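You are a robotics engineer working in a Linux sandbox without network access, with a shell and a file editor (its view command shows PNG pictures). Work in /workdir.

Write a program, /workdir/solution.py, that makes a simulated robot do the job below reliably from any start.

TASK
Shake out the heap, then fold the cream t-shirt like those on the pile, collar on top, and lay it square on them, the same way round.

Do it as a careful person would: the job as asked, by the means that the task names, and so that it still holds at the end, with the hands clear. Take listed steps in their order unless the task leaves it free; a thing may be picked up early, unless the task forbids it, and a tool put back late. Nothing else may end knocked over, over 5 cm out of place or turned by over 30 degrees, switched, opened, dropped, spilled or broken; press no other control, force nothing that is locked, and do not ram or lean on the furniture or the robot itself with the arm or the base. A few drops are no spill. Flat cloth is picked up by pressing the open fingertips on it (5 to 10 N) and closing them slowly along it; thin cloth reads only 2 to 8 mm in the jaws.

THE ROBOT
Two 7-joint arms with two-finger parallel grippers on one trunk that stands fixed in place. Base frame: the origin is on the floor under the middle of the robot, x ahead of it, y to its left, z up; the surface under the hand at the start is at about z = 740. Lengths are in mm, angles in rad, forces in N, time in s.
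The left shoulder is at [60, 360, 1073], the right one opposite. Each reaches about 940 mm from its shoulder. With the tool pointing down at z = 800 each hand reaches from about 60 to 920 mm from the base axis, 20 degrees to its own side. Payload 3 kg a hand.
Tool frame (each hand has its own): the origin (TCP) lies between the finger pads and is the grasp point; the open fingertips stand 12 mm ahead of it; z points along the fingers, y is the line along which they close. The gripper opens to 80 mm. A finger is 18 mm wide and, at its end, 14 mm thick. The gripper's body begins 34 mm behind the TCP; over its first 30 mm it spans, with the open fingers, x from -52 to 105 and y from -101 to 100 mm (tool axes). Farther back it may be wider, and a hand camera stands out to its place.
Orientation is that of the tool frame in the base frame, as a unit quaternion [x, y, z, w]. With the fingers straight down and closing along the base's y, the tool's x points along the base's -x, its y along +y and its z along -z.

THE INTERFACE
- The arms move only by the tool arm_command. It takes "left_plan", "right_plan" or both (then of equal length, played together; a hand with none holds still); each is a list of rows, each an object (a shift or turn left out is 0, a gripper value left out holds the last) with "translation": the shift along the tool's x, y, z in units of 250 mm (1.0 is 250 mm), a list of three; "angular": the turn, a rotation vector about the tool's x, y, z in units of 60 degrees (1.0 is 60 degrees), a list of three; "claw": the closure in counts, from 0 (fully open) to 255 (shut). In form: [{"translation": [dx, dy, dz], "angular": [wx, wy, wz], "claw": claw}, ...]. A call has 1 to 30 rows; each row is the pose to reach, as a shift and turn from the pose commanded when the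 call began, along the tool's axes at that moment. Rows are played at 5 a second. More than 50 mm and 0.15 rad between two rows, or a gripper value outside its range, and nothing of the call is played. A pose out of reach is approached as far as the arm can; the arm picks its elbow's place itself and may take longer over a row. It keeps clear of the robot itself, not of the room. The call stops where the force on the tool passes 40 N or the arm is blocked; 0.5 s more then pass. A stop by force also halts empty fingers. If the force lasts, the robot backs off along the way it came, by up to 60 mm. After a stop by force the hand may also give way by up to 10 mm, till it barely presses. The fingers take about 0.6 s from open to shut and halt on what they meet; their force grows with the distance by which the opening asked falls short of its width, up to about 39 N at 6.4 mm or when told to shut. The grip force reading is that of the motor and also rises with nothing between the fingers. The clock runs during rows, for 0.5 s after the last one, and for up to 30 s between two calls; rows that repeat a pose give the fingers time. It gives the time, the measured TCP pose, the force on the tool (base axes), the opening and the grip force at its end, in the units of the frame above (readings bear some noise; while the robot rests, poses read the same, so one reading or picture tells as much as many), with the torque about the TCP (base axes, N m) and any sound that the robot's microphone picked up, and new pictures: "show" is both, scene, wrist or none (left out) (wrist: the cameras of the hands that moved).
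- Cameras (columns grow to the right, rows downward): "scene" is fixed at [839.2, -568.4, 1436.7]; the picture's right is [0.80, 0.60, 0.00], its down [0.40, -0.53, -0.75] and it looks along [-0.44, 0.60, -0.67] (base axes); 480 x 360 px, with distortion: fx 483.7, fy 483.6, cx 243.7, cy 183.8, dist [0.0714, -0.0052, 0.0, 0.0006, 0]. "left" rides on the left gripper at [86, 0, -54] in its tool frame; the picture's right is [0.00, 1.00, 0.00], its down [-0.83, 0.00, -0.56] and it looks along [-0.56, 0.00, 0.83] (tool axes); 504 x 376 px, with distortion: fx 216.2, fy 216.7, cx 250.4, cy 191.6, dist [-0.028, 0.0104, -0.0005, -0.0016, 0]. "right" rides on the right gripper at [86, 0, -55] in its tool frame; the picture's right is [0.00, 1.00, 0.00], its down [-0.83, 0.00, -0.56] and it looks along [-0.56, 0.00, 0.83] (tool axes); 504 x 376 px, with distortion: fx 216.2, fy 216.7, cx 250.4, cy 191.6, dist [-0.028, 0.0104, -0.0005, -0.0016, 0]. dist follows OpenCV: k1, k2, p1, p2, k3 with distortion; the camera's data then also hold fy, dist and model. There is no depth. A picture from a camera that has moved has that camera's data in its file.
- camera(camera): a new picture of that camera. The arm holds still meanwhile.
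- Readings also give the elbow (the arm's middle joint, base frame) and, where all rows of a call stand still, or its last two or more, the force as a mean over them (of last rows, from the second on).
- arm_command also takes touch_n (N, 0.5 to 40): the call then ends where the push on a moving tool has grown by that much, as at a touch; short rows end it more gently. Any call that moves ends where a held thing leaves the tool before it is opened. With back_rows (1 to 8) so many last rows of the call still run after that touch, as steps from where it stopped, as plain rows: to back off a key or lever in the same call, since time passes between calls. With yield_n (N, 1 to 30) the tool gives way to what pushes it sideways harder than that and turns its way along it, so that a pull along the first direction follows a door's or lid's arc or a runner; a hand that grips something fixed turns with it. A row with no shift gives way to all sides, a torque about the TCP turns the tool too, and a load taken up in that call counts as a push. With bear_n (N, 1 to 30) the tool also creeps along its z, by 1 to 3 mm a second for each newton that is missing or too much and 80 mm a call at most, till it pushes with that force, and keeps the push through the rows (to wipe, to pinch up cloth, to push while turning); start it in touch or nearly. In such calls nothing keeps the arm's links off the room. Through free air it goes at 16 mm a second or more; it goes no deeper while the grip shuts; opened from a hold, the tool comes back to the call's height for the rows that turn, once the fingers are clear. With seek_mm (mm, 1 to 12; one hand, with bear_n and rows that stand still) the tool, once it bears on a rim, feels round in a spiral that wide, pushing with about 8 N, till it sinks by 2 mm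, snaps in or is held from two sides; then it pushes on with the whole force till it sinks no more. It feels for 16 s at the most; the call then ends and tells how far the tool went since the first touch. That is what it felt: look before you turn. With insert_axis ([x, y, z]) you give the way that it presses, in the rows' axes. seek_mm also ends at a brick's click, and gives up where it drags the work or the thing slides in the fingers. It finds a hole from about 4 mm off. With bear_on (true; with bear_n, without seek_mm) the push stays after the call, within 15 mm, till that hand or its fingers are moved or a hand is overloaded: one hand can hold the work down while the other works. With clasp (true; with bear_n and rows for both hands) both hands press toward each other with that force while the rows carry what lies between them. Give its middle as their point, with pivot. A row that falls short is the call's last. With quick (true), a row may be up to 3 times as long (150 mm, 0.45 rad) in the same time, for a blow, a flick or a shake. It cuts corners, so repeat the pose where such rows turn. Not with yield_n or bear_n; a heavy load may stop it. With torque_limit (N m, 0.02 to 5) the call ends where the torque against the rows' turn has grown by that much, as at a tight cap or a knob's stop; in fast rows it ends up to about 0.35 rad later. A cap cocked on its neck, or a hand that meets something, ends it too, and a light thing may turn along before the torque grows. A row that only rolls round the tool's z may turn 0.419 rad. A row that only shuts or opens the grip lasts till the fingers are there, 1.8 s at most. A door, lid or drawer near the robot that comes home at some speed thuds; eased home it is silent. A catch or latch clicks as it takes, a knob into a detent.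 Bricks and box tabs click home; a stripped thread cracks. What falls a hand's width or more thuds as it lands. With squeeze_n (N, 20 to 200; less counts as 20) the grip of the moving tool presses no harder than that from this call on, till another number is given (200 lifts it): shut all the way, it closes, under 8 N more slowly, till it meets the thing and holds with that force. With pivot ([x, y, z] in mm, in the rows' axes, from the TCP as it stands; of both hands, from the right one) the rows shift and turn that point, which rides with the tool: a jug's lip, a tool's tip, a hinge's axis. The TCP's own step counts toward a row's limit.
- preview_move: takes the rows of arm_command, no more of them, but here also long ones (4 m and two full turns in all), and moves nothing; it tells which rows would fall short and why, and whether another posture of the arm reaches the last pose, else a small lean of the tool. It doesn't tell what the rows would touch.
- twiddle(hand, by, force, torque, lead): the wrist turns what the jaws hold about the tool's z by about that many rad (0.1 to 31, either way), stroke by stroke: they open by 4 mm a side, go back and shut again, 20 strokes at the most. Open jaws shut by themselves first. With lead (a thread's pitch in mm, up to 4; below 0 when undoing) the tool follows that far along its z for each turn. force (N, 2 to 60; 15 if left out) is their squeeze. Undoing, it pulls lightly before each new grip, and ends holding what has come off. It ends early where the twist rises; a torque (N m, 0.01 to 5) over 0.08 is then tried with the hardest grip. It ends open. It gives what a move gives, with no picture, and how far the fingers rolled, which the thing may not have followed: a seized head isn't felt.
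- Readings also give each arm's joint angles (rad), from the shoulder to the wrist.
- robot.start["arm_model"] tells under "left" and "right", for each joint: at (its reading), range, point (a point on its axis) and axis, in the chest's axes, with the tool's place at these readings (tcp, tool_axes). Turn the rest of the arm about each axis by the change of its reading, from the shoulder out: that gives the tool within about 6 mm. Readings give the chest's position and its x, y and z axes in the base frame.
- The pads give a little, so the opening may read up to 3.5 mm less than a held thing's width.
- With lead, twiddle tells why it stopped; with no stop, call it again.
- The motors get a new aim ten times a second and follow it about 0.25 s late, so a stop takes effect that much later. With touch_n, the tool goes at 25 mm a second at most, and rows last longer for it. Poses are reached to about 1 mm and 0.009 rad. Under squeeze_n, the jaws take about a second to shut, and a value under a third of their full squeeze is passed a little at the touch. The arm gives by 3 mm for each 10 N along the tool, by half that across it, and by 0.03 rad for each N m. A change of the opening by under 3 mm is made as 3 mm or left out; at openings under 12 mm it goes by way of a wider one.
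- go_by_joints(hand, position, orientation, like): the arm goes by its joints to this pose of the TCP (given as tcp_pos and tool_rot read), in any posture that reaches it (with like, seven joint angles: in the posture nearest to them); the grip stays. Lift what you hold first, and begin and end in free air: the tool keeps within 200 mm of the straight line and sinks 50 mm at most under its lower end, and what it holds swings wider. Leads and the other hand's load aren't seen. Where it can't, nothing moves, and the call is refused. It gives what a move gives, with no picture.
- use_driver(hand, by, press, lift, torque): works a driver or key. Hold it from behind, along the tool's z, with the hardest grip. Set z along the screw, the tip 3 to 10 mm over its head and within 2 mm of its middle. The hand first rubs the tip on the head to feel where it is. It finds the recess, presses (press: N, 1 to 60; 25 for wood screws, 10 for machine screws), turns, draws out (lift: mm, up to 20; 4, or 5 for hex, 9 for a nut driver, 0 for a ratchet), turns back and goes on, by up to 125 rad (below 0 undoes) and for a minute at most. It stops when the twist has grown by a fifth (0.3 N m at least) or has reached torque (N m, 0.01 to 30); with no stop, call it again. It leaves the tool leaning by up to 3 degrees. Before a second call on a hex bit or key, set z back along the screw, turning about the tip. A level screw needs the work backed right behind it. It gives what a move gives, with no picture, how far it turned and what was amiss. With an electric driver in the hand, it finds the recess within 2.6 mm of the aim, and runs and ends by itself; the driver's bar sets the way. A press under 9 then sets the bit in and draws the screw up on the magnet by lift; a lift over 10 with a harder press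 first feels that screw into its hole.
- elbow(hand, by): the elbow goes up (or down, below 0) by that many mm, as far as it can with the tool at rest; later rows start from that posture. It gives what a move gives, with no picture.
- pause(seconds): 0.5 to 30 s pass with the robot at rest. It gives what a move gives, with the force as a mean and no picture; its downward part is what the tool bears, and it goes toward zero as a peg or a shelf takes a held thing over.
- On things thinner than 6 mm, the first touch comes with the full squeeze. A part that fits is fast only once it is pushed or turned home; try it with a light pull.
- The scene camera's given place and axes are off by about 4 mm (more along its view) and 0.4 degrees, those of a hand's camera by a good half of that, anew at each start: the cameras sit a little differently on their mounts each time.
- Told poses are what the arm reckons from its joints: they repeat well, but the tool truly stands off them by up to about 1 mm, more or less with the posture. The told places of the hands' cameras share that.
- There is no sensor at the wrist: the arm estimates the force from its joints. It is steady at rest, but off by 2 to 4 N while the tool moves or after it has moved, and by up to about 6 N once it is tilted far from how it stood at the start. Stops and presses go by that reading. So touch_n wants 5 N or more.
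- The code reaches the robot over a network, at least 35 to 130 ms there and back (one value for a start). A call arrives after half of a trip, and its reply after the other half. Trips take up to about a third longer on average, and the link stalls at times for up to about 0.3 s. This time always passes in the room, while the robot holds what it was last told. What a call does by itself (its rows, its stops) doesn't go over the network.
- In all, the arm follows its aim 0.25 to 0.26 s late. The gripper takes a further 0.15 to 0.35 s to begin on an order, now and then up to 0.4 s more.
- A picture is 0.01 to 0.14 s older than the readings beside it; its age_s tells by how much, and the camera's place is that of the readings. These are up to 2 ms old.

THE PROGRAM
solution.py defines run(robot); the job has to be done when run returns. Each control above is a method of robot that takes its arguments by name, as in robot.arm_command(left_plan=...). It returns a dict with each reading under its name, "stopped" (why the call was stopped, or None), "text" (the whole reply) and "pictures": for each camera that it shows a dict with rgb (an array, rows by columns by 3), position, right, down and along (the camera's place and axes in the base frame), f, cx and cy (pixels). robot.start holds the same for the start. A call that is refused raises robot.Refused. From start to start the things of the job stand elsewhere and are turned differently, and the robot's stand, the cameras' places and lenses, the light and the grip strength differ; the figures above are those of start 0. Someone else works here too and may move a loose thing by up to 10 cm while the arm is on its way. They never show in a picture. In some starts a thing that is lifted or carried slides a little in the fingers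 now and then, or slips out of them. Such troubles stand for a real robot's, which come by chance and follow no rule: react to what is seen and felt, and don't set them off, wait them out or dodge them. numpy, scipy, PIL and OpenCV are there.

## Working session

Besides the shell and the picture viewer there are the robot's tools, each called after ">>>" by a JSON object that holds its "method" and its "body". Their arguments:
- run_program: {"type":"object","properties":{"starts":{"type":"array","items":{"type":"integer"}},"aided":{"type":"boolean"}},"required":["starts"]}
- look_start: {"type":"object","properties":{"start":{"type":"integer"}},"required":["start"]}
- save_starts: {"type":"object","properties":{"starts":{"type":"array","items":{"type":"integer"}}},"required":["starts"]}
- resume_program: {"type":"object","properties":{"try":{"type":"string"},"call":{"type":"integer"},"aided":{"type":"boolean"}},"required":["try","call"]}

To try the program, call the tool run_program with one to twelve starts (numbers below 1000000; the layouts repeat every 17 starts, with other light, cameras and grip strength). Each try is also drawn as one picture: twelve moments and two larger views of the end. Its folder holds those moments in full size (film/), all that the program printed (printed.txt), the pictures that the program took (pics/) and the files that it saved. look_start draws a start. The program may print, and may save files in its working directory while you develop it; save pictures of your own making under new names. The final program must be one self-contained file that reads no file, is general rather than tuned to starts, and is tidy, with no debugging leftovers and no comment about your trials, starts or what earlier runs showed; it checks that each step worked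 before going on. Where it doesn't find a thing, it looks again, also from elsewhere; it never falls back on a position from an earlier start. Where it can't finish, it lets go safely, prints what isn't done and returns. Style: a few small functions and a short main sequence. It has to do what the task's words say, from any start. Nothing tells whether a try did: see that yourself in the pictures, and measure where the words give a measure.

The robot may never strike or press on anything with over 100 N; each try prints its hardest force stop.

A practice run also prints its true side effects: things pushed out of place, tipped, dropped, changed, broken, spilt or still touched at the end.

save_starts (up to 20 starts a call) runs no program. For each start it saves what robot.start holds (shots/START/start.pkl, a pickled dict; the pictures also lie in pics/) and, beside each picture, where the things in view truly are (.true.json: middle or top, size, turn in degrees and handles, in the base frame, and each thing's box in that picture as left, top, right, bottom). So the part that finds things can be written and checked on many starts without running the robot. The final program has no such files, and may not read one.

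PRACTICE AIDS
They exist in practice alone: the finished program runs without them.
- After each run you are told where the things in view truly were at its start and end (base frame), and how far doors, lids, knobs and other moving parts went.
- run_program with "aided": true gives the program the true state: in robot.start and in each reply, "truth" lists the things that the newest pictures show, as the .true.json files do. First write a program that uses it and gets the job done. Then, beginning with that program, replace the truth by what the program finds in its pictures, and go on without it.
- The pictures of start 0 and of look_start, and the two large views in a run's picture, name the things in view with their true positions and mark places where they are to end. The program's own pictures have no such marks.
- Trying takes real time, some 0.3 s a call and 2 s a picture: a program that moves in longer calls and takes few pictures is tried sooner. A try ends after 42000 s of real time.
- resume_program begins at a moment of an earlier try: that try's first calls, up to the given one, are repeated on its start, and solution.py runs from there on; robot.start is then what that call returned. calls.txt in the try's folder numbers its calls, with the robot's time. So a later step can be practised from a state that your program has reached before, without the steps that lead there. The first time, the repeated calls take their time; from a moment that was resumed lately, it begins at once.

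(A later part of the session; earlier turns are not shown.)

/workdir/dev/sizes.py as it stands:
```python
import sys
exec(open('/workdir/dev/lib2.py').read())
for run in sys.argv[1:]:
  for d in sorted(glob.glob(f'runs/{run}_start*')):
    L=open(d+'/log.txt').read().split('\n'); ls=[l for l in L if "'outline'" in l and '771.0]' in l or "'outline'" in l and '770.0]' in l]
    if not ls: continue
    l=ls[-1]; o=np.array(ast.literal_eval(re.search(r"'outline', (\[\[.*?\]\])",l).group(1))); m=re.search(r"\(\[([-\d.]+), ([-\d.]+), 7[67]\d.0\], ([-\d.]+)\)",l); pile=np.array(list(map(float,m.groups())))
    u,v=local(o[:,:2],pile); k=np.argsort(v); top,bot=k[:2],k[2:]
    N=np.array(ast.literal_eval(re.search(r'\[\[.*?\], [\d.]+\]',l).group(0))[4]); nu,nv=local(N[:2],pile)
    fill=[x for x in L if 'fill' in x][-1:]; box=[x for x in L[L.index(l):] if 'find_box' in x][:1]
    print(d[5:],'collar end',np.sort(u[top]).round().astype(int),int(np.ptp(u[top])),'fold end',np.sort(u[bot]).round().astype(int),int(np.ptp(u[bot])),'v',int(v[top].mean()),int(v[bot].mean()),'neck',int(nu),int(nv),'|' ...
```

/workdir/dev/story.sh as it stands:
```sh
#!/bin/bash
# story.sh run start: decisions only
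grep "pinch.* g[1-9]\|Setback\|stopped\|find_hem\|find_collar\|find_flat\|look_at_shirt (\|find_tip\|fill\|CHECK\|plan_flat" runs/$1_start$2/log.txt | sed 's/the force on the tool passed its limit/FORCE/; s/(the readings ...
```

```bash
cd /workdir; for n in 275 280 282 277 283 279; do echo "=== $n"; bash dev/story.sh 038 $n | cut -c1-250 | head -40; done; python3 dev/sizes.py 038; cat dev/packets.py
```

```text
=== 275

LOOK a28 | hem 21.4 | flat 24.0 | col 12.9 | tip [611.5,-395.7],102.1 |12 [20] T r [611,-392,755] w5.4 g4 f1 
LOOK a39 | hem 15.6 | flat 24.0 | col 9.6 | tip [564.9,-30.8],-93.0 |23 [40] T l [565,-35,755] w4.8 g24 f2  | tip [594.2,-176.2],122.3 |31 [59] T r [592,-173,754] w3.8 g21 f3 
LOOK a63 | hem 15.0 | flat 24.0 | col 7.8 | tip [744.4,19.4],-91.5 | tip [552.2,-285.8],2.6 |42 [82] T l [745,9,755] w53.8 g0 f2 r [552,-286,755] w51.4 g1 f1  |43 [85] T l [743,6,755] w4.6 g6 f1 r [556,-286,755] w4.5 g7 f2  |46 [93] lay_stretched l [
LOOK a150 | hem 5.0 | flat 11.3 | col 5.2 | tip [781.3,-411.5],140.1 |58 [118] T r [778,-408,755] w5.8 g7 f4 
LOOK a68 | hem 11.1 | flat 10.2 | col 4.9 | tip [566.4,-21.1],-75.3 | tip [526.6,-189.6],110.1 |78 [161] T r [524,-186,755] w4.6 g10 f1 
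LOOK a103 | hem 10.4 | flat 7.4 | col 5.6 | tip [750.6,3.7],-111.1 | tip [515.0,-136.5],-21.6 |91 [188] T l [749,1,755] w5.6 g7 f1 r [519,-138,755] w8.6 g0 f3  |94 [197] lay_stretched l [460,-106,1174] w4.5 g24 f7 r [491,-418,1175] w4.0 g24 f6 taut |
LOOK a139 | hem 5.8 | flat 4.3 | col 6.6
106 [223] spread_by_hem/pinch l [342,-30,756] w4.2 g24 f4 r [329,-270,758] w2.2 g8 f9  | plan [806.0,-178.3,-5.0]
LOOK a138 | hem 6.5 | flat 3.4 | col 5.7 | tip [348.0,8.7],-59.8 | tip [334.9,-262.8],37.8 |118 [252] T l [350,6,754] w4.3 g24 f2 r [338,-260,756] w3.5 g24 f2  |120 [258] lay_stretched l [461,-102,1174] w4.2 g24 f5 r [492,-422,1174] w3.5 g24 f5 taut 
LOOK a152 | hem 5.2 | flat 1.6 | col 6.1
132 [285] spread_by_hem/pinch l [346,-9,755] w3.5 g24 f8 r [326,-273,758] w3.4 g24 f29  | plan [806.0,-178.3,-5.0]
LOOK a157 | hem 3.7 | flat 3.9 | col 4.1
145 [320] fold_sides/pinch l [348,-57,756] w4.3 g24 f9 r [753,-84,754] w4.0 g24 f8 
LOOK a91 |   fill 0.92 box 203 488 widths at 0,-190,-100,100,220 [199. 198. 199. 198. 174.]
LOOK a91 |   fill 0.92 box 203 487 widths at 0,-190,-100,100,220 [198. 198. 198. 197. 173.]
166 [373] lay_on_pile/pinch l [673,-96,757] w7.8 g6 f10 r [595,-232,756] w7.7 g9 f8 
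=== 280

LOOK a27 | hem 21.5 | flat 24.0 | col 12.4 | tip [561.6,-382.0],81.1 |12 [20] T r [563,-379,755] w4.9 g20 f1 
LOOK a42 | hem 17.5 | flat 24.0 | col 6.8 | tip [566.3,-45.2],-64.6 |22 [40] T l [569,-49,755] w11.4 g2 f2  | tip [525.7,-155.6],78.8 |31 [60] T r [527,-152,754] w3.9 g6 f3  |34 [74] taut
LOOK a91 | hem 10.0 | flat 10.5 | col 6.4 | tip [790.3,-25.9],-128.4 | tip [505.8,-307.1],-1.3 |44 [94] T l [785,-29,760] w8.2 g5 f10 r [509,-307,755] w5.1 g5 f3  |47 [107] lay_stretched l [482,-28,1172] w0.0 g10 f1 r [483,-472,1176] w4.1 g20 f1 stop
!! Setback: a hand does not hold the shirt
LOOK a53 | hem 12.4 | flat 9.1 | col 5.9 | tip [384.8,-454.2],13.9 |61 [134] T r [389,-453,755] w5.1 g5 f2 
LOOK a45 | hem 16.9 | flat 24.0 | col 6.4 | tip [537.3,-69.7],-91.4 |72 [157] T l [537,-74,756] w5.4 g8 f8  | tip [520.2,-253.6],113.1 |81 [179] T r [519,-250,755] w4.2 g20 f3 
LOOK a114 | hem 7.2 | flat 11.2 | col 2.4 | tip [438.2,-369.2],37.7 | tip [781.5,-11.0],-118.5 | tip [438.2,-369.2],37.7 |95 [218] T l [436,-366,757] w3.7 g4 f3  | tip [567.1,-224.2],76.6 |105 [243] T r [568,-220,754] w5.6 g4 f1 
LOOK a139 | hem 3.2 | flat 8.7 | col 4.5
118 [269] spread_by_hem/pinch l [422,-110,755] w3.1 g4 f9 r [434,-404,755] w4.2 g20 f12  | plan [832.0,-214.8,-5.0]
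LOOK a164 | hem 4.4 | flat 2.8 | col 5.4
130 [299] spread_by_shoulders/pinch l [787,-101,758] w4.9 g3 f7 r [741,-367,754] w3.2 g20 f6  | plan [832.0,-214.8,-5.0]
LOOK a155 | hem 2.0 | flat 4.7 | col 5.7 | tip [784.2,-78.8],-157.5 |142 [335] T l [781,-78,758] w6.6 g8 f3  | tip [548.4,-189.2],89.4 |150 [355] T r [548,-190,756] w50.7 g1 f4  |151 [358] T r [549,-185,756] w5.3 g13 f7 
LOOK a95 | hem 10.5 | flat 22.4 | col 5.1 | tip [764.8,-11.3],-142.0 | tip [526.6,-331.3],13.6 |164 [387] T l [743,-30,758] w7.8 g5 f3 r [530,-330,755] w3.7 g20 f2  |167 [400] lay_stretched l [482,-24,1175] w0.0 g13 f3 r [483,-478,1174] w3.7 g20 f3 s
!! Setback: a hand does not hold the shirt
LOOK a51 | hem 16.5 | flat 24.0 | col 5.0 | tip [466.1,-486.6],32.6 |182 [430] T r [472,-486,758] w8.0 g7 f17 
LOOK a33 | hem 18.5 | flat 24.0 | col 8.7 | tip [622.5,-140.4],-173.8 |193 [459] T l [620,-141,757] w7.1 g12 f10  | tip [560.1,-163.3],110.1 |201 [478] T r [559,-160,755] w4.9 g7 f3 
LOOK a74 | hem 15.5 | flat 24.0 | col 6.0 | tip [760.8,2.9],-106.4 | tip [573.6,-321.6],13.3 |214 [508] T l [750,-34,759] w9.5 g16 f7 r [578,-320,755] w6.3 g7 f3  |217 [515] lay_stretched l [482,-52,1174] w8.8 g15 f5 r [482,-450,1174] w4.4 g16 f7 tau
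=== 282

LOOK a27 | hem 21.5 | flat 24.0 | col 12.4 | tip [597.4,227.5],113.4 |12 [23] T l [596,231,755] w3.8 g40 f0  | tip [599.4,189.8],86.9 |20 [45] T r [601,195,757] w4.4 g16 f11 
LOOK a100 | hem 8.3 | flat 24.0 | col 3.6 | tip [819.7,504.2],-118.3 | tip [521.7,127.4],41.7 |33 [77] T l [817,501,755] w4.1 g40 f1 r [524,130,755] w4.3 g40 f7 
LOOK a128 | hem 2.2 | flat 10.5 | col 4.8
45 [101] spread_by_hem/pinch l [473,448,755] w2.9 g9 f10 r [446,144,755] w2.6 g13 f10  | plan [780.0,300.5,10.0]
LOOK a163 | hem 1.4 | flat 2.5 | col 5.6
57 [143] fold_sides/pinch l [751,204,755] w3.4 g40 f8 r [336,127,755] w3.8 g11 f9 
LOOK a92 |   fill 0.93 box 204 485 widths at 0,-190,-100,100,220 [196. 202. 199. 189. 200.]
69 [172] lay_on_pile/pinch l [507,323,756] w5.0 g40 f8 r [607,203,758] w5.4 g40 f10 
74 [187] lay_on_pile/pinch l [507,322,756] w7.8 g15 f10 r [607,203,758] w7.4 g12 f10 
=== 277

LOOK a28 | hem 21.5 | flat 24.0 | col 12.5 | tip [657.9,-254.8],111.0 |12 [21] T l [655,-252,758] w4.6 g44 f1  | tip [575.6,-44.8],88.6 |20 [42] T r [576,-40,757] w5.5 g8 f11  |23 [51] taut
LOOK a104 | hem 5.3 | flat 24.0 | col 4.7 | tip [716.8,100.3],-97.5 |34 [71] T l [717,96,755] w3.9 g44 f2  | tip [533.3,-58.6],99.2 |42 [89] T r [532,-54,755] w5.3 g9 f5 
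LOOK a140 | hem 2.6 | flat 7.9 | col 4.3
55 [117] spread_by_hem/pinch l [390,-51,755] w3.2 g12 f8 r [450,-344,755] w2.8 g11 f9  | plan [822.0,23.5,15.0]
LOOK a170 | hem 2.0 | flat 2.4 | col 4.4
67 [160] fold_sides/pinch l [749,123,755] w4.4 g11 f8 r [344,-6,755] w4.1 g11 f8 
LOOK a96 |   fill 0.91 box 214 497 widths at 0,-190,-100,100,220 [206. 214. 208. 197. 183.]
LOOK a96 |   fill 0.91 box 214 499 widths at 0,-190,-100,100,220 [205. 213. 207. 197. 184.]
89 [214] lay_on_pile/pinch l [539,77,757] w7.4 g13 f8 r [569,-84,756] w6.2 g10 f9 
=== 283

LOOK a28 | hem 21.4 | flat 24.0 | col 12.8 | tip [563.2,-29.9],72.5 |12 [21] T l [564,-26,756] w7.2 g7 f5  | tip [598.8,32.4],121.8 |21 [42] T r [597,36,754] w4.0 g14 f2 
LOOK a117 | hem 7.1 | flat 11.3 | col 2.1 | tip [790.6,410.9],-110.8 | tip [454.8,108.5],25.5 | tip [802.8,378.1],-172.7 | tip [584.8,24.5],97.3 |44 [93] T r [585,28,755] w4.7 g18 f3 
LOOK a109 | hem 7.6 | flat 24.0 | col 2.5 | tip [797.9,384.5],-145.6 | tip [499.7,48.3],37.0 |56 [120] T l [788,376,756] w7.6 g22 f7 r [503,51,755] w3.6 g40 f4  |58 [127] lay_stretched l [515,420,1175] w7.6 g21 f6 r [470,-88,1174] w3.6 g40 f5 taut
LOOK a125 | hem 3.1 | flat 10.0 | col 5.5
68 [144] spread_by_hem/pinch l [501,346,755] w2.9 g11 f5 r [478,49,754] w3.2 g7 f8  | plan [812.0,154.1,5.0]
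LOOK a169 | hem 1.7 | flat 1.9 | col 3.2
80 [174] fold_sides/pinch l [774,51,755] w3.6 g28 f7 r [355,22,755] w3.2 g41 f8 
LOOK a95 |   fill 0.95 box 204 492 widths at 0,-190,-100,100,220 [200. 200. 200. 201. 197.]
92 [207] lay_on_pile/pinch l [509,182,757] w6.5 g10 f10 r [590,45,757] w7.6 g10 f8 
=== 279

LOOK a27 | hem 21.4 | flat 24.0 | col 12.9 | tip [584.5,169.5],86.8 |12 [27] T l [585,173,755] w4.9 g6 f1  | tip [580.1,89.0],106.7 |21 [51] T r [579,93,755] w4.1 g24 f2 
LOOK a119 | hem 7.3 | flat 11.4 | col 1.7 | tip [798.3,498.9],-141.8 | tip [363.2,266.3],14.6 |34 [79] T l [795,496,755] w4.9 g3 f2 r [366,267,755] w12.2 g0 f2 
LOOK a135 | hem 2.5 | flat 10.1 | col 4.2
47 [105] spread_by_hem/pinch l [421,500,754] w3.2 g7 f9 r [334,208,754] w3.5 g24 f5  | plan [796.0,152.7,-15.0]
LOOK a165 | hem 2.3 | flat 2.6 | col 6.4
57 [131] fold_sides/pinch l [325,181,755] w42.9 g1 f2 r [729,69,759] w45.2 g0 f2 
58 [139] fold_sides/pinch l [324,180,755] w4.3 g8 f8 r [730,71,756] w3.8 g9 f9 
LOOK a94 |   fill 0.95 box 200 496 widths at 0,-190,-100,100,220 [199. 197. 195. 197. 193.]
71 [178] lay_on_pile/pinch l [527,208,756] w7.2 g7 f9 r [477,58,756] w7.5 g6 f9 
038_start272 collar end [-107   99] 206 fold end [-99  95] 194 v -94 114 neck 0 -111 | fill 0.94 box 196 490  [189. 189. 194. 192. 186.] |  212.0, 234.3)
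038_start274 collar end [-106  103] 208 fold end [-90  93] 182 v -103 113 neck 3 -116 | fill 0.95 box 194 488  [189. 191. 186. 188. 186.] |  211.9, 234.8)
038_start275 collar end [-119   95] 213 fold end [-103   97] 199 v -90 110 neck -13 -110 | fill 0.92 box 203 487  [198. 198. 198. 197. 173.] |  216.3, 232.1)
038_start277 collar end [-113  122] 235 fold end [-95 108] 202 v -93 112 neck 12 -110 | fill 0.91 box 214 499  [205. 213. 207. 197. 184.] |  236.1, 239.1)
038_start279 collar end [-102   94] 196 fold end [-96 103] 199 v -108 111 neck -7 -114 | fill 0.95 box 200 496  [199. 197. 195. 197. 193.] |  214.9, 239.8)
038_start281 collar end [-119   81] 200 fold end [-93  91] 184 v -101 115 neck 1 -112 | fill 0.93 box 203 491  [190. 188. 190. 193. 202.] |  225.8, 239.5)
038_start282 collar end [-96 125] 220 fold end [-83 112] 194 v -77 138 neck 18 -92 | fill 0.93 box 204 485  [196. 202. 199. 189. 200.] |  222.4, 237.0)
038_start283 collar end [-101  108] 208 fold end [-89 105] 194 v -102 112 neck -1 -119 | fill 0.95 box 204 492  [200. 200. 200. 201. 197.] |  218.7, 233.4)
038_start285 collar end [-124   87] 211 fold end [-103   92] 195 v -98 116 neck -14 -111 | fill 0.91 box 203 507  [197. 201. 198. 186. 179.] |  218.6, 232.2)
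038_start287 collar end [-88  99] 186 fold end [-99  99] 197 v -114 112 neck 19 -118 | fill 0.95 box 203 498  [201. 199. 199. 201. 191.] |  218.6, 247.3)
038_start288 collar end [-120  109] 228 fold end [-91  99] 190 v -95 113 neck 0 -112 | fill 0.92 box 200 492  [193. 193. 193. 189. 190.] |  222.1, 234.8)
import sys
exec(open('/workdir/dev/lib2.py').read())
run=sys.argv[1]; ims=[];labs=[]
for n in sys.argv[2:]:
    d=f'runs/{run}_start{n}'; S=shots(d)
    k=[i for i,s in enumerate(S) if s['hist'] and s['hist'][-1].startswith('check_stack')]
    if not k: continue
    top=S[k[0]]; P=load(top['file']); im=rgbtop(P,795); c=np.array(P['position'][:2])+[70,0]
    l=[l for l in open(d+'/log.txt') if l.startswith(f"{top['call']} pic")][0]
    o=np.array(ast.literal_eval(re.search(r"'outline', (\[\[.*?\]\])",l).group(1))); m=re.search(r"\(\[([-\d.]+), ([-\d.]+), 7[67]\d.0\], ([-\d.]+)\)",l); pile=np.array(list(map(float,m.groups())))
    c=pile[:2]; x0,y0=c-170; im=crop(im,x0,x0+340,y0,y0+340,2.2)
    f=lambda p:tuple(int(v) for v in ((np.array(p[:2])-[x0,y0])*1.1)[::-1])
    cv2.polylines(im,[np.array([f(p) for p in place(rectangle(215,-122,122),pile)])],True,(0,255,0),1)
    cv2.polylines(im,[np.array([f(p) for p in o])],True,(255,0,0),1)
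    for j,p in enumerate(top['truth']): cv2.putText(im,'0123N'[j],f(p),0,0.45,(0,0,255),1)
    row=[im]+[np.clip(cv2.imread(S[i]['file'])[60:310,85:420]*1.3,0,255).astype(np.uint8) for i in k[1:3]]
    for r in row: ims.append(cv2.resize(r,(374,374) if r is im else (374,280))); labs.append(str(n))
ims=[np.vstack([i,np.zeros((374-len(i),374,3),np.uint8)]) for i in ims]
mont(ims,6,'/tmp/a.png',1,labs)
```

```bash
cd /workdir; python3 dev/packets.py 038 272 274 275 277 279 281 282 283 285 287 288
```

```text
(no output)
```

View /tmp/a.png

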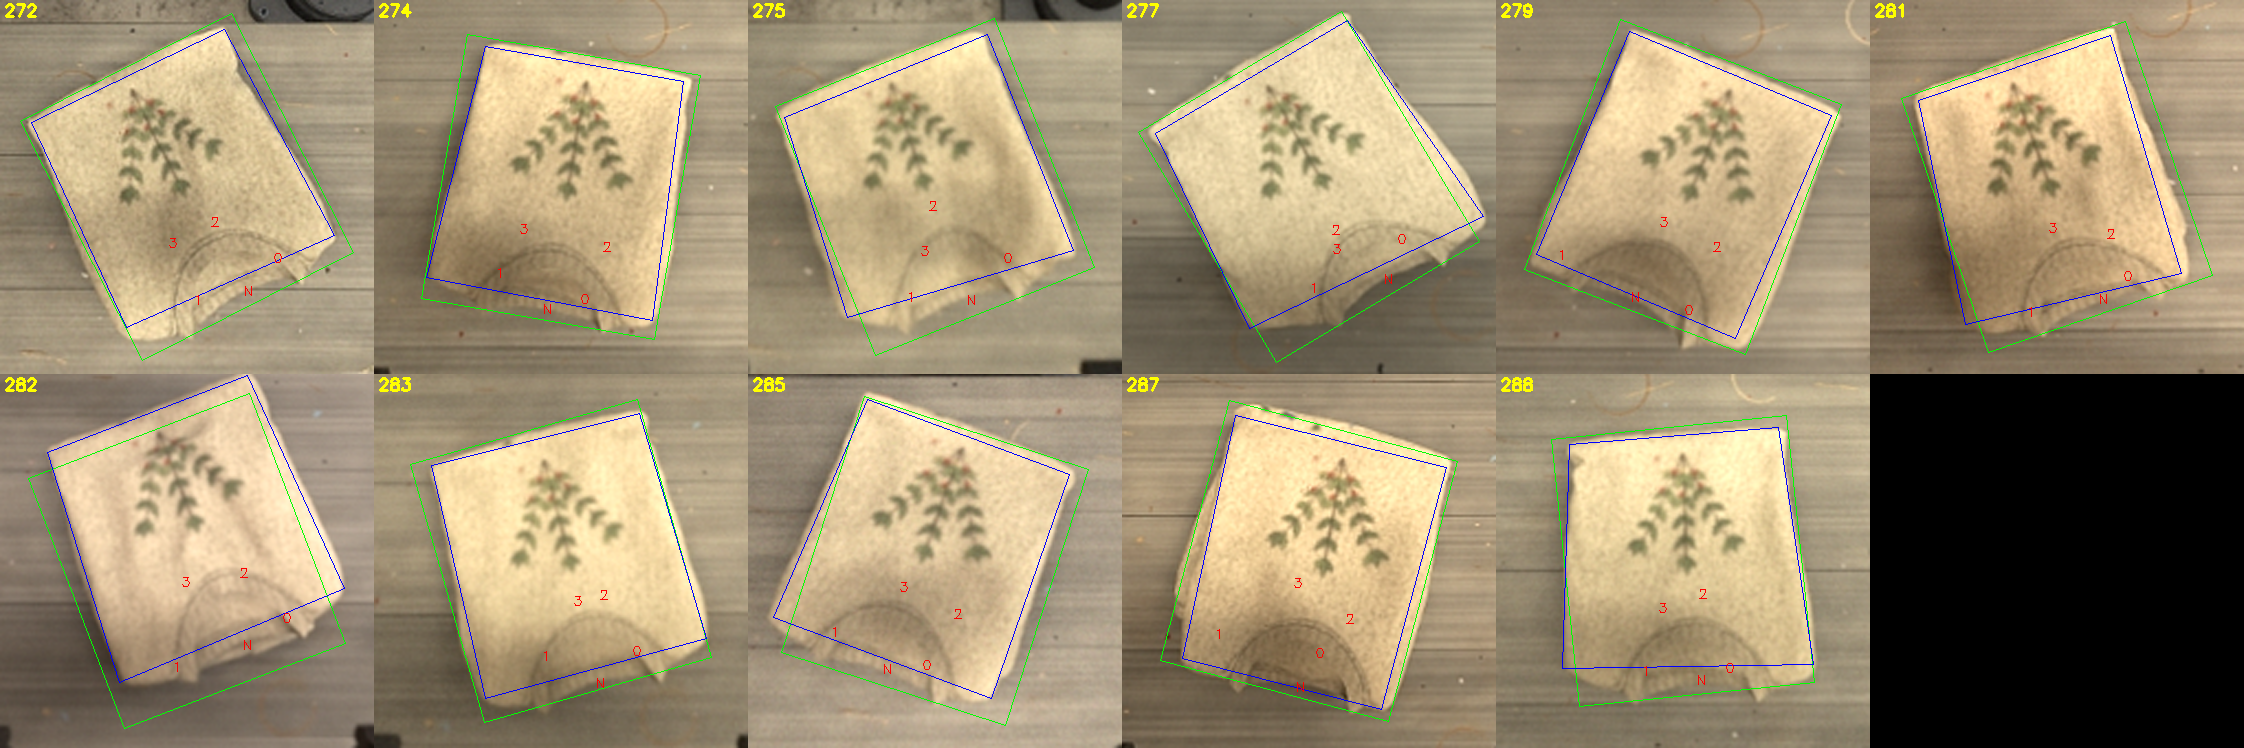

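```bash
cd /workdir; wc -l src/*.py; cat src/1_base.py src/2_arms.py
```

```text
   86 src/1_base.py
  190 src/2_arms.py
  215 src/3_see.py
  174 src/4_plan.py
  370 src/5_steps.py
 1035 total
"""Shake out the cream t-shirt, fold it and lay it square on the pile.

Lengths are in mm and angles in degrees. A pose on the table is (x, y, heading of the collar).
A point of the shirt is (u, v): u to the left of its middle, v down from the collar.
An attitude of a hand is (yaw, lean along x, lean along y), all 0 for fingers straight down.
"""
import cv2
import numpy as np
from scipy import ndimage
from scipy.spatial.transform import Rotation

HANDS = ("left", "right")
SIDE = {"left": 1, "right": -1}
OTHER = {"left": "right", "right": "left"}
ARM_BASE = {h: np.array([60, 360 * SIDE[h], 1073.0]) for h in HANDS}
OPEN, SHUT = 80, 0
TIME_LIMIT = 800

TABLE, PILE_TOP, OTHER_THINGS_TOP, TABLE_DEPTH = 740, 781, 860, 700
PILE_WIDTH, PILE_LENGTH = 215, 244
SHIRT_LENGTH, HALF_BODY, STRIP_WIDTH = 491, 173, 198
NECK_TO_SLEEVE = np.array([[0, 15], [30, 12], [56, 1], [72, 13], [160, 54], [215, 86], [267, 125], [226, 214]], float)


class Setback(Exception):
    """A step did not turn out as it should."""


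# ---------------------------------------------------------------- geometry

def vec(*values):
    return np.array(values, float)


def norm(v):
    return np.linalg.norm(v, axis=-1)


def at(p, z):
    return vec(p[0], p[1], z)


def way(angle):
    return np.stack([np.cos(np.radians(angle)), np.sin(np.radians(angle))], -1)


def heading(d):
    return np.degrees(np.arctan2(d[..., 1], d[..., 0]))


def wrap(angle, middle=0, span=360):
    return (angle - middle + span / 2) % span + middle - span / 2


def place(points, pose):
    """Where points (u, v) of a shirt lie on the table, for one pose or for many."""
    u, v = np.reshape(points, (-1, 2)).T[..., None]
    return pose[..., None, :2] + u * way(pose[..., 2:] + 90) - v * way(pose[..., 2:])


def local(points, pose):
    """The (u, v) of points on the table."""
    d = points - pose[:2]
    return d @ way(pose[2] + 90), -d @ way(pose[2])


def rectangle(width, start, end):
    return np.array([[-width / 2, start], [width / 2, start], [width / 2, end], [-width / 2, end], [-width / 2, start]])


def off_pile(points, pile):
    """How far outside a pile with this pose the points lie."""
    u, v = local(points, pile)
    return np.maximum(abs(u) - PILE_WIDTH / 2, abs(v) - PILE_LENGTH / 2)


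def trace(line, step):
    """Evenly spaced points along a line."""
    run = np.r_[0, np.cumsum(norm(np.diff(line, axis=0)))]
    return np.stack([np.interp(np.arange(0, run[-1], step), run, c) for c in np.transpose(line)], 1)


def grid(*ranges):
    return np.stack(np.meshgrid(*ranges, indexing="ij"), -1)


# ---------------------------------------------------------------- moving

HAND_OUTLINE = [[-52, -101], [40, -101], [105, -45], [105, 45], [40, 101], [-52, 101], [-52, -101]]
HAND_BODY = np.array([[x, y, z] for x, y in trace(HAND_OUTLINE, 15) for z in (-34, -64)])


def tool(yaw, lean=0, towards=0):
    return np.r_[yaw, lean * way(towards)]


def rotation(attitude):
    yaw, ahead, aside = attitude
    return Rotation.from_rotvec([aside, -ahead, 0], degrees=True) * Rotation.from_euler("yz", [180, yaw], degrees=True)


def reach(hand, p):
    return norm(p[..., :2] - ARM_BASE[hand][:2])


def easy_yaw(hand, p):
    """The middle of the wrist's range."""
    return heading(p[:2] - ARM_BASE[hand][:2]) - 45 * SIDE[hand]


def feasible(hand, p, attitude, level=False):
    """The attitude, turned into the wrist's range and leaned as far as the arm needs; it may keep the fingertips level."""
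    middle, d = easy_yaw(hand, p), p - ARM_BASE[hand]
    attitude = np.r_[middle + np.clip(wrap(attitude[0] - middle), -140, 140), attitude[1:]]
    aside = wrap(attitude[0] - heading(d), 0, 180)
    outward = way(heading(d) + (aside if level and abs(aside) < 42 else 0))
    for _ in range(70):
        axis = rotation(attitude).apply([0, 0, 1])
        to_wrist, wrist = np.hypot(d @ axis - 210, norm(np.cross(d, axis)) - 88), d - 210 * axis
        elbow_has_room = hand == "left" or np.hypot(norm(wrist[:2]) - 8, wrist[2] - 317) > 385
        if 238 <= to_wrist <= 695 and elbow_has_room:
            break
        attitude[1:] += outward * (1 if to_wrist > 695 else -1)
    return attitude


def hull(row):
    """Points on the fingertips and round the body of a hand whose position, attitude and opening this row gives."""
    fingertips = grid([-9, 9], np.array([-1, 1]) * (row[6] / 2 + 14), [12]).reshape(-1, 3)
    return row[:3] + rotation(row[3:6]).apply(np.vstack([fingertips, HAND_BODY]))


class Arms:
    """Moves the hands through stations. A station maps hands to (position, attitude, opening); None keeps a value."""

    def __init__(self, robot):
        self.robot, self.reading, self.table = robot, robot.start, None
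        self.yaw = {h: easy_yaw(h, self.position(h)) for h in HANDS}
        self.opening = {h: OPEN for h in HANDS}

    def position(self, hand):
        return np.array(self.reading[hand + "_tcp_pos"], float)

    def orientation(self, hand):
        return Rotation.from_quat(self.reading[hand + "_tool_rot"])

    def state(self, hand):
        """Position, attitude and opening in one row."""
        axis = self.orientation(hand).apply([0, 0, 1])
        attitude = tool(0, np.degrees(np.arccos(min(-axis[2], 1))), heading(axis))
        roll = (rotation(attitude).inv() * self.orientation(hand)).as_rotvec(degrees=True)[2]
        return np.r_[self.position(hand), wrap(-roll, self.yaw[hand]), attitude[1:], self.opening[hand]]

    def span(self):
        return norm(self.position("left") - self.position("right"))

    def holds(self, hand):
        return self.opening[hand] == SHUT and self.reading[hand + "_width"] > 1

    def has_time(self, needed=0):
        return self.reading["clock"] + needed < TIME_LIMIT

    def plan(self, hand, rows):
        back = self.orientation(hand).inv()
        return [{"translation": (back.apply(row[:3] - self.position(hand)) / 250).tolist(),
                 "angular": ((back * rotation(row[3:6])).as_rotvec(degrees=True) / 60).tolist(),
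                 "claw": round(255 * (1 - row[6] / OPEN))} for row in rows]

    def cleared(self, paths, pushing, longest):
        """The rows, shifted clear of the surroundings, and divided where that makes a step too long."""
        routes = {h: np.vstack([self.state(h), rows]) for h, rows in paths.items()}
        if self.table:
            for route in routes.values():
                route[1:, :3] += [self.table.way_out(hull(row), pushing) for row in route[1:]]
        parts = 1 + int(max(norm(np.diff(route[:, :3], axis=0)).max() for route in routes.values()) / longest)
        return {h: np.linspace(r[:-1], r[1:], parts + 1, axis=1)[:, 1:].reshape(-1, 7) for h, r in routes.items()}

    def play(self, paths, pushing=False, **options):
        """Play rows like those of state() and check that the hands got there; after a slip, go on if they still hold cloth."""
        paths = self.cleared(paths, pushing, 149 if "quick" in options else 49.5)
        for first in range(0, max(map(len, paths.values())), 30):
            part = {h: rows[first:first + 30] for h, rows in paths.items()}
            try:
                self.reading = self.robot.arm_command(**{h + "_plan": self.plan(h, part[h]) for h in part}, **options)
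            except self.robot.Refused as refusal:
                raise Setback(f"a move was refused: {refusal}")
            stop, gaps = self.reading["stopped"], np.max([norm(part[h][:, :3] - self.position(h)) for h in part], 0)
            reached = len(gaps) - 1 - np.argmin(gaps[::-1])
            for h, rows in part.items():
                self.yaw[h], self.opening[h] = rows[reached, 3], rows[-1, 6]
            if any(self.opening[h] == SHUT and not self.holds(h) for h in part):
                raise Setback("a hand does not hold the shirt")
            if stop and "left the tool" in stop:
                return self.play({h: rows[first + reached:] for h, rows in paths.items()}, pushing, **options)
            if stop and "touch_n" in options:
                return
            if stop or gaps[-1] > 25:
                raise Setback(f"a move ended early: {stop or 'out of reach'}")

    def go(self, *stations, step=47, turn=0.135, rest=0, **options):
        """Go through the stations in one sweep that starts and ends gently, then rest for some rows."""
        routes = {h: [self.state(h)] for h in HANDS if any(h in station for station in stations)}
        marks = [0]
        for station in stations:
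            rows = 1e-3
            for h, route in routes.items():
                start, goal = route[-1], route[-1].copy()
                for part, value in zip((slice(0, 3), slice(3, 6), 6), station.get(h, ())):
                    if value is not None:
                        goal[part] = value
                goal[3:6] = feasible(h, goal[:3], goal[3:6])
                turns = [rotation(a) for a in np.linspace(start[3:6], goal[3:6], 9)]
                swing = 8 * max((a.inv() * b).magnitude() for a, b in zip(turns, turns[1:]))
                rows = max(rows, norm(goal[:3] - start[:3]) / step, swing / turn)
                route.append(goal)
            marks.append(marks[-1] + rows)
        pace = np.r_[0.35, 0.7, np.ones(max(int(np.ceil(marks[-1])) - 2, 0)), 0.65, 0.3]
        times = marks[-1] * np.r_[np.cumsum(pace) / pace.sum(), np.ones(rest)]
        self.play({h: np.stack([np.interp(times, marks, c) for c in np.transpose(route)], 1) for h, route in routes.items()},
                  **options)

    def shifted(self, hands, shift):
        return {h: (self.position(h) + shift,) for h in hands}

    def shake(self, hands, stroke, times):
        swing = np.outer([1, 1, 0, 0] * times + [0], np.r_[stroke, 0, 0, 0, 0])
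        self.play({h: self.state(h) + swing for h in hands}, quick=True)

    def pinch(self, station, opening, draw=None, press=7.5):
        """Set the open fingertips down, press with some newtons where they stand on cloth, and close them slowly."""
        self.go(*({h: (p + [0, 0, up], feasible(h, p + [0, 0, 15], attitude, level=True), opening)
                   for h, (p, attitude) in station.items()} for up in (95, 28)))
        down = {h: np.r_[p, self.state(h)[3:6], opening] for h, (p, _) in station.items()}
        self.play({h: row + np.outer([21, 17, 0], np.eye(7)[2]) for h, row in down.items()})
        closed = vec(0, 0, 0, 0.25, 0.5, 0.75, 1)
        self.play({h: row + np.outer(closed, np.r_[draw[h] if draw else (0, 0), 0, 0, 0, 0, -opening]) for h, row in down.items()},
                  **({"bear_n": press} if press else {}))

    def set_jaws(self, hands, *openings):
        self.play({h: np.array([np.r_[self.state(h)[:6] + [0, 0, 1, 0, 0, 0], opening] for opening in openings]) for h in hands})

    def tighten(self, hands):
        """Shut once more the jaws that have halted on the cloth with little force."""
        if any(self.reading[h + "_finger_force"] < 12 for h in hands):
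            self.set_jaws(hands, 1.6, SHUT, SHUT)

    def release(self, hands):
        """Open a little, so that the fingers don't push the cloth aside, and rise."""
        self.set_jaws(hands, 32, 32)
        self.go(self.shifted(hands, [0, 0, 70]))

    def unwind(self, hand):
        """Bring an elbow that has drifted sideways back on top."""
        joints = np.array(self.reading[hand + "_joint angles"])
        if abs(joints[2]) > 0.5:
            like = np.r_[joints[0] + joints[2], joints[1], 0, joints[3], 0, joints[5:]]
            try:
                self.reading = self.robot.go_by_joints(hand=hand, position=self.position(hand).tolist(),
                                                       orientation=self.orientation(hand).as_quat().tolist(), like=like.tolist())
            except self.robot.Refused:
                pass

    def pictures(self, station, **idle):
        """Go to a station with open hands and take their cameras' pictures; an idle hand may move meanwhile."""
        self.go({h: (p, attitude, OPEN) for h, (p, attitude) in {**station, **idle}.items()})
        for h in station:
            self.unwind(h)
        return [self.robot.camera(camera=h)["pictures"][h] for h in station]


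def facing(points, z, splay=0, lean=(0, 0)):
    """A station with the left and the right hand at two points, their jaws closing across the line between them."""
    inward = heading(points[::-1] - points)
    return {h: (at(p, z), tool(a, splay, a) + np.r_[0, lean]) for h, p, a in zip(HANDS, points, inward)}
```

```bash
cd /workdir; cat src/3_see.py
```

```text
# ---------------------------------------------------------------- seeing

CELL, LEAST_CLOTH = 2.0, 4000
GRID = grid(np.arange(200, 940, CELL), np.arange(-800, 760, CELL))


def project(pic, points):
    d = points - np.asarray(pic["position"])
    depth = d @ pic["along"]
    x, y = (d @ pic[axis] / np.maximum(depth, 1) for axis in ("right", "down"))
    k1, k2, p1, p2, k3 = pic["dist"]
    r = np.minimum(x * x + y * y, 3)
    s = 1 + k1 * r + k2 * r ** 2 + k3 * r ** 3
    column = pic["f"] * (x * s + 2 * p1 * x * y + p2 * (r + 2 * x * x)) + pic["cx"]
    row = pic["fy"] * (y * s + p1 * (r + 2 * y * y) + 2 * p2 * x * y) + pic["cy"]
    return np.where((depth > 20)[..., None], np.stack([column, row], -1), -99).astype(np.float32)


def top_view(pic, z):
    """A hand camera's picture laid out on the plane z: log colours, and where it shows more than the fingers."""
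    pixels = project(pic, np.dstack([GRID, np.full(GRID.shape[:2], z)]))
    height, width = pic["rgb"].shape[:2]
    fingers = (pixels[..., 1] > 0.645 * height) & (abs(pixels[..., 0] - width / 2) > 0.135 * width)
    shown = (pixels > 2).all(-1) & (pixels < [width - 3, 0.94 * height]).all(-1) & ~fingers
    rgb = cv2.remap(pic["rgb"], pixels, None, cv2.INTER_LINEAR).astype(np.float32)
    return np.log(cv2.GaussianBlur(rgb, (0, 0), 0.8) + 2), shown


def local_mean(image, mask, radius):
    small = [cv2.resize(a.astype(np.float32), None, fx=0.2, fy=0.2, interpolation=cv2.INTER_AREA) for a in (image * mask, mask)]
    total, weight = (cv2.GaussianBlur(a, (0, 0), radius / CELL / 5) for a in small)
    return cv2.resize(total / (weight + 1e-9), image.shape[::-1])


def contrast(pic, z):
    """How cloth-like each place is, and how much yellower, lighter and greener than the bare table."""
    tone, shown = top_view(pic, z)
    layers = tone[..., :2].mean(-1) - tone[..., 2], tone.mean(-1), tone[..., 1] - tone[..., 0]
    near = shown & (GRID[..., 0] > 340) & (norm(GRID - pic["position"][:2]) < 600)
    lit = shown & (layers[1] > np.median(layers[1][near]) - 0.6)
    smooth = local_mean(layers[0], shown, 5)
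    bare = tidy(lit & (abs(smooth - np.percentile(smooth[near], 18)) < 0.04), 10, 0)
    yellow, light, green = (a - local_mean(a, bare, r) for a, r in zip(layers, (90, 50, 90)))
    tint, shine = np.clip(yellow / 0.11, -0.5, 1.3), np.clip(light / 0.45, -0.3, 1)
    return np.stack([np.minimum((tint + shine) / 2, tint + 0.35), yellow, light, green]) * shown, shown


class View:
    """What some pictures show together of the plane z."""

    def __init__(self, pics, z=TABLE + 4):
        layers, shown = zip(*(contrast(pic, z) for pic in pics))
        weights = [s / (1 + (norm(GRID - pic["position"][:2]) / 350) ** 4) for s, pic in zip(shown, pics)]
        cloth, self.yellow, self.light, green = sum(a * w for a, w in zip(layers, weights)) / (sum(weights) + 1e-9)
        self.cloth = cloth > 0.45
        self.footprint = self.cloth & np.all([(a[0] > 0.35) | ~s for a, s in zip(layers, shown)], 0)
        greener, lighter = (a - local_mean(a, self.cloth, 25) for a in (green, self.light))
        self.leaves = (greener > 0.02) & (lighter < -0.1) & (distance(tidy(self.cloth, 0, 18)) < -12)


def tidy(mask, speck, gap):
    """Drop specks from a mask and close gaps in it."""
    for operation, size in ((cv2.MORPH_OPEN, speck), (cv2.MORPH_CLOSE, gap)):
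        disc = cv2.getStructuringElement(cv2.MORPH_ELLIPSE, (int(size / CELL) | 1,) * 2)
        mask = cv2.morphologyEx(mask.astype(np.uint8), operation, disc)
    return mask > 0


def area(mask):
    return mask.sum() * CELL ** 2


def patches(mask, least_area):
    labels, count = ndimage.label(tidy(mask, 10, 0))
    return [labels == k for k in range(1, count + 1) if area(labels == k) > least_area]


def patch_near(mask, near):
    """The patch of the mask that has most of itself near a place."""
    found = patches(mask, LEAST_CLOTH)
    if not found:
        raise Setback("no cloth is in view")
    best = max(found, key=lambda patch: np.exp(-(norm(GRID[patch] - near) / 200) ** 2).sum())
    return ndimage.binary_fill_holes(tidy(best, 0, 18))


def sample(image, points):
    return ndimage.map_coordinates(image, np.moveaxis((points - GRID[0, 0]) / CELL, -1, 0), order=1, mode="nearest")


def distance(mask):
    """Distance from the mask's rim, negative inside it."""
    inner, outer = (cv2.distanceTransform(m.astype(np.uint8), cv2.DIST_L2, 5) for m in (mask, ~mask))
    return cv2.GaussianBlur((outer - inner) * CELL, (0, 0), 1)


def rim(mask):
    contours = cv2.findContours(mask.astype(np.uint8), cv2.RETR_EXTERNAL, cv2.CHAIN_APPROX_NONE)[0]
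    columns, rows = max(contours, key=len)[:, 0].T
    return GRID[rows, columns]


def edge_from(mask, start, direction):
    """Where a ray that starts inside the mask leaves it."""
    ray = start + np.arange(600)[:, None] * direction
    return ray[np.argmax(sample(distance(mask), ray) > 0)]


def fit(mask, outline, inner, poses):
    """The pose that lays an outline on the mask's rim with the inner points inside, and its mean error."""
    field = distance(mask)

    def error(pose, cap):
        off_rim = np.minimum(abs(sample(field, place(outline, pose))), cap).mean(-1)
        return off_rim + np.clip(sample(field, place(inner, pose)) + 10, 0, cap).mean(-1)

    best = poses[np.argsort(error(poses, 25))[:40]]
    random = np.random.default_rng(0)
    for spread in (8, 6, 4, 3, 2, 1.5, 1):
        steps = random.normal(0, spread, (len(best), 12, 3)) * [1, 1, 0.4]
        poses = np.vstack([best, (best[:, None] + steps).reshape(-1, 3)])
        best = poses[np.argsort(error(poses, 12))[:20]]
    return best[0], error(best[0], 12)


def find_front_edge(pics):
    steps = 0
    for pic in pics:
        tone, shown = top_view(pic, TABLE)
        light = np.ma.array(tone.mean(-1), mask=~shown)[:110]
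        steps = steps + np.ma.median(abs(light[3:] - light[:-3]), axis=1).filled(0)
    return GRID[np.argmax(steps) + 2, 0, 0]


def find_box(mask, guess):
    """The pose of the middle, the width and the length of the least rectangle round a patch that heads about so."""
    middle, _, angle = cv2.minAreaRect(rim(mask).astype(np.float32))
    pose = np.r_[middle, wrap(angle, guess, 90)]
    return (pose, *np.ptp(local(rim(mask), pose), axis=1))


def find_folded(view, near):
    """The box of a folded shirt; its print lies on the half away from the collar."""
    mask = patch_near(tidy(patch_near(view.cloth, near), 36, 0), near)
    leaves = GRID[view.leaves & mask]
    if len(leaves) < 20:
        raise Setback("no folded shirt is in view")
    return find_box(mask, heading(GRID[mask].mean(0) - np.median(leaves, 0)))


def find_tip(mask, cost):
    """The end that sticks out most, less a cost of the place, and the heading from that end into the cloth."""
    points, body, depth = rim(mask), GRID[mask], distance(mask)
    core = max(-40, 0.7 * depth.min())
    protrusion = sample(distance(depth < core), points) + core
    tip = body[norm(body - points[np.argmax(protrusion + 12 * np.minimum(protrusion, 11) - cost(points))]) < 30].mean(0)
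    return tip, heading(body[norm(body - tip) < 50].mean(0) - tip)


def find_collar(mask):
    """The shirt's pose from the outline of its collar, its shoulders and one of its sleeves, and the error."""
    poses = np.array([[*(p + 14 * way(a)), a] for p in rim(mask)[::4] for a in range(0, 360, 8)])
    fits = []
    for side in (1, -1):
        outline = np.vstack([trace(NECK_TO_SLEEVE[:5] * [-side, 1], 20), trace(NECK_TO_SLEEVE * [side, 1], 9)])
        fits.append(fit(mask, outline, np.array([[-90, 90], [0, 50], [110, 70], [200, 130]]) * [side, 1], poses))
    return min(fits, key=lambda found: found[1])


def find_hem(mask):
    """The pose of a shirt with its hem towards the robot, from the hem and the lower part of the sides, and the error."""
    poses = np.array([[*p, a] for p in rim(mask)[::3] for a in range(-44, 45, 4)])
    half = trace([[HALF_BODY, -190], [HALF_BODY, 0], [0, 0]], 12)
    pose, error = fit(mask, np.vstack([half, half * [-1, 1]]), [[-130, -230], [0, -280], [130, -230]], poses)
    return np.r_[place([0, -SHIRT_LENGTH], pose)[0], pose[2]], error


def find_flat(mask, hem):
    """The pose of a spread shirt, through its collar and the middle of its hem, and the error at the shoulders."""
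    half = trace(NECK_TO_SLEEVE[:5], 7)[:-3]
    poses = hem + grid(range(-40, 41, 8), range(-40, 41, 8), range(-9, 10, 3)).reshape(-1, 3)
    neck, error = fit(mask, np.vstack([half, half * [-1, 1]]), [0, 100], poses)
    return np.r_[neck[:2], heading(neck[:2] - place([0, SHIRT_LENGTH], hem)[0])], error


class Lie:
    """How the shirt lies: the face that is up, and its pose by the hem, the shoulders or a sleeve, where these show."""

    def __init__(self, view, mask):
        self.mask, self.footprint = mask, patch_near(mask & view.footprint, GRID[mask].mean(0))
        self.by_hem, self.hem_error = find_hem(mask)
        self.by_shoulders, shoulder_error = find_flat(mask, self.by_hem)
        self.by_sleeve, sleeve_error = find_collar(mask)
        self.shows_hem = self.hem_error < 6.4
        self.shows_shoulders = self.shows_hem and shoulder_error < 4.2
        self.shows_sleeve = not self.shows_hem and sleeve_error < 4.3 and area(mask) > 70000
        self.face = 1 if np.sum(view.leaves & mask) > 30 else -1

    def is_smooth(self, slack):
        """Whether it lies front up, at its full size and with a straight hem."""
        is_full = area(self.mask) > 152000 and local(self.by_shoulders[:2], self.by_hem)[1] < 30
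        return self.face > 0 and self.shows_shoulders and is_full and self.hem_error < 3.7 + slack

    def cuffs(self):
        return place([[255 * self.face, 105], [-255 * self.face, 105]], self.by_sleeve)

    def best_end(self):
        """The end to take with the left hand so that the front comes up, if the outline tells it."""
        if self.shows_sleeve:
            return self.cuffs()[0]
        if self.shows_hem:
            u, v = (HALF_BODY, SHIRT_LENGTH) if self.shows_shoulders else (250, 130)
            return place([u * self.face, v], self.by_hem)[0]
```

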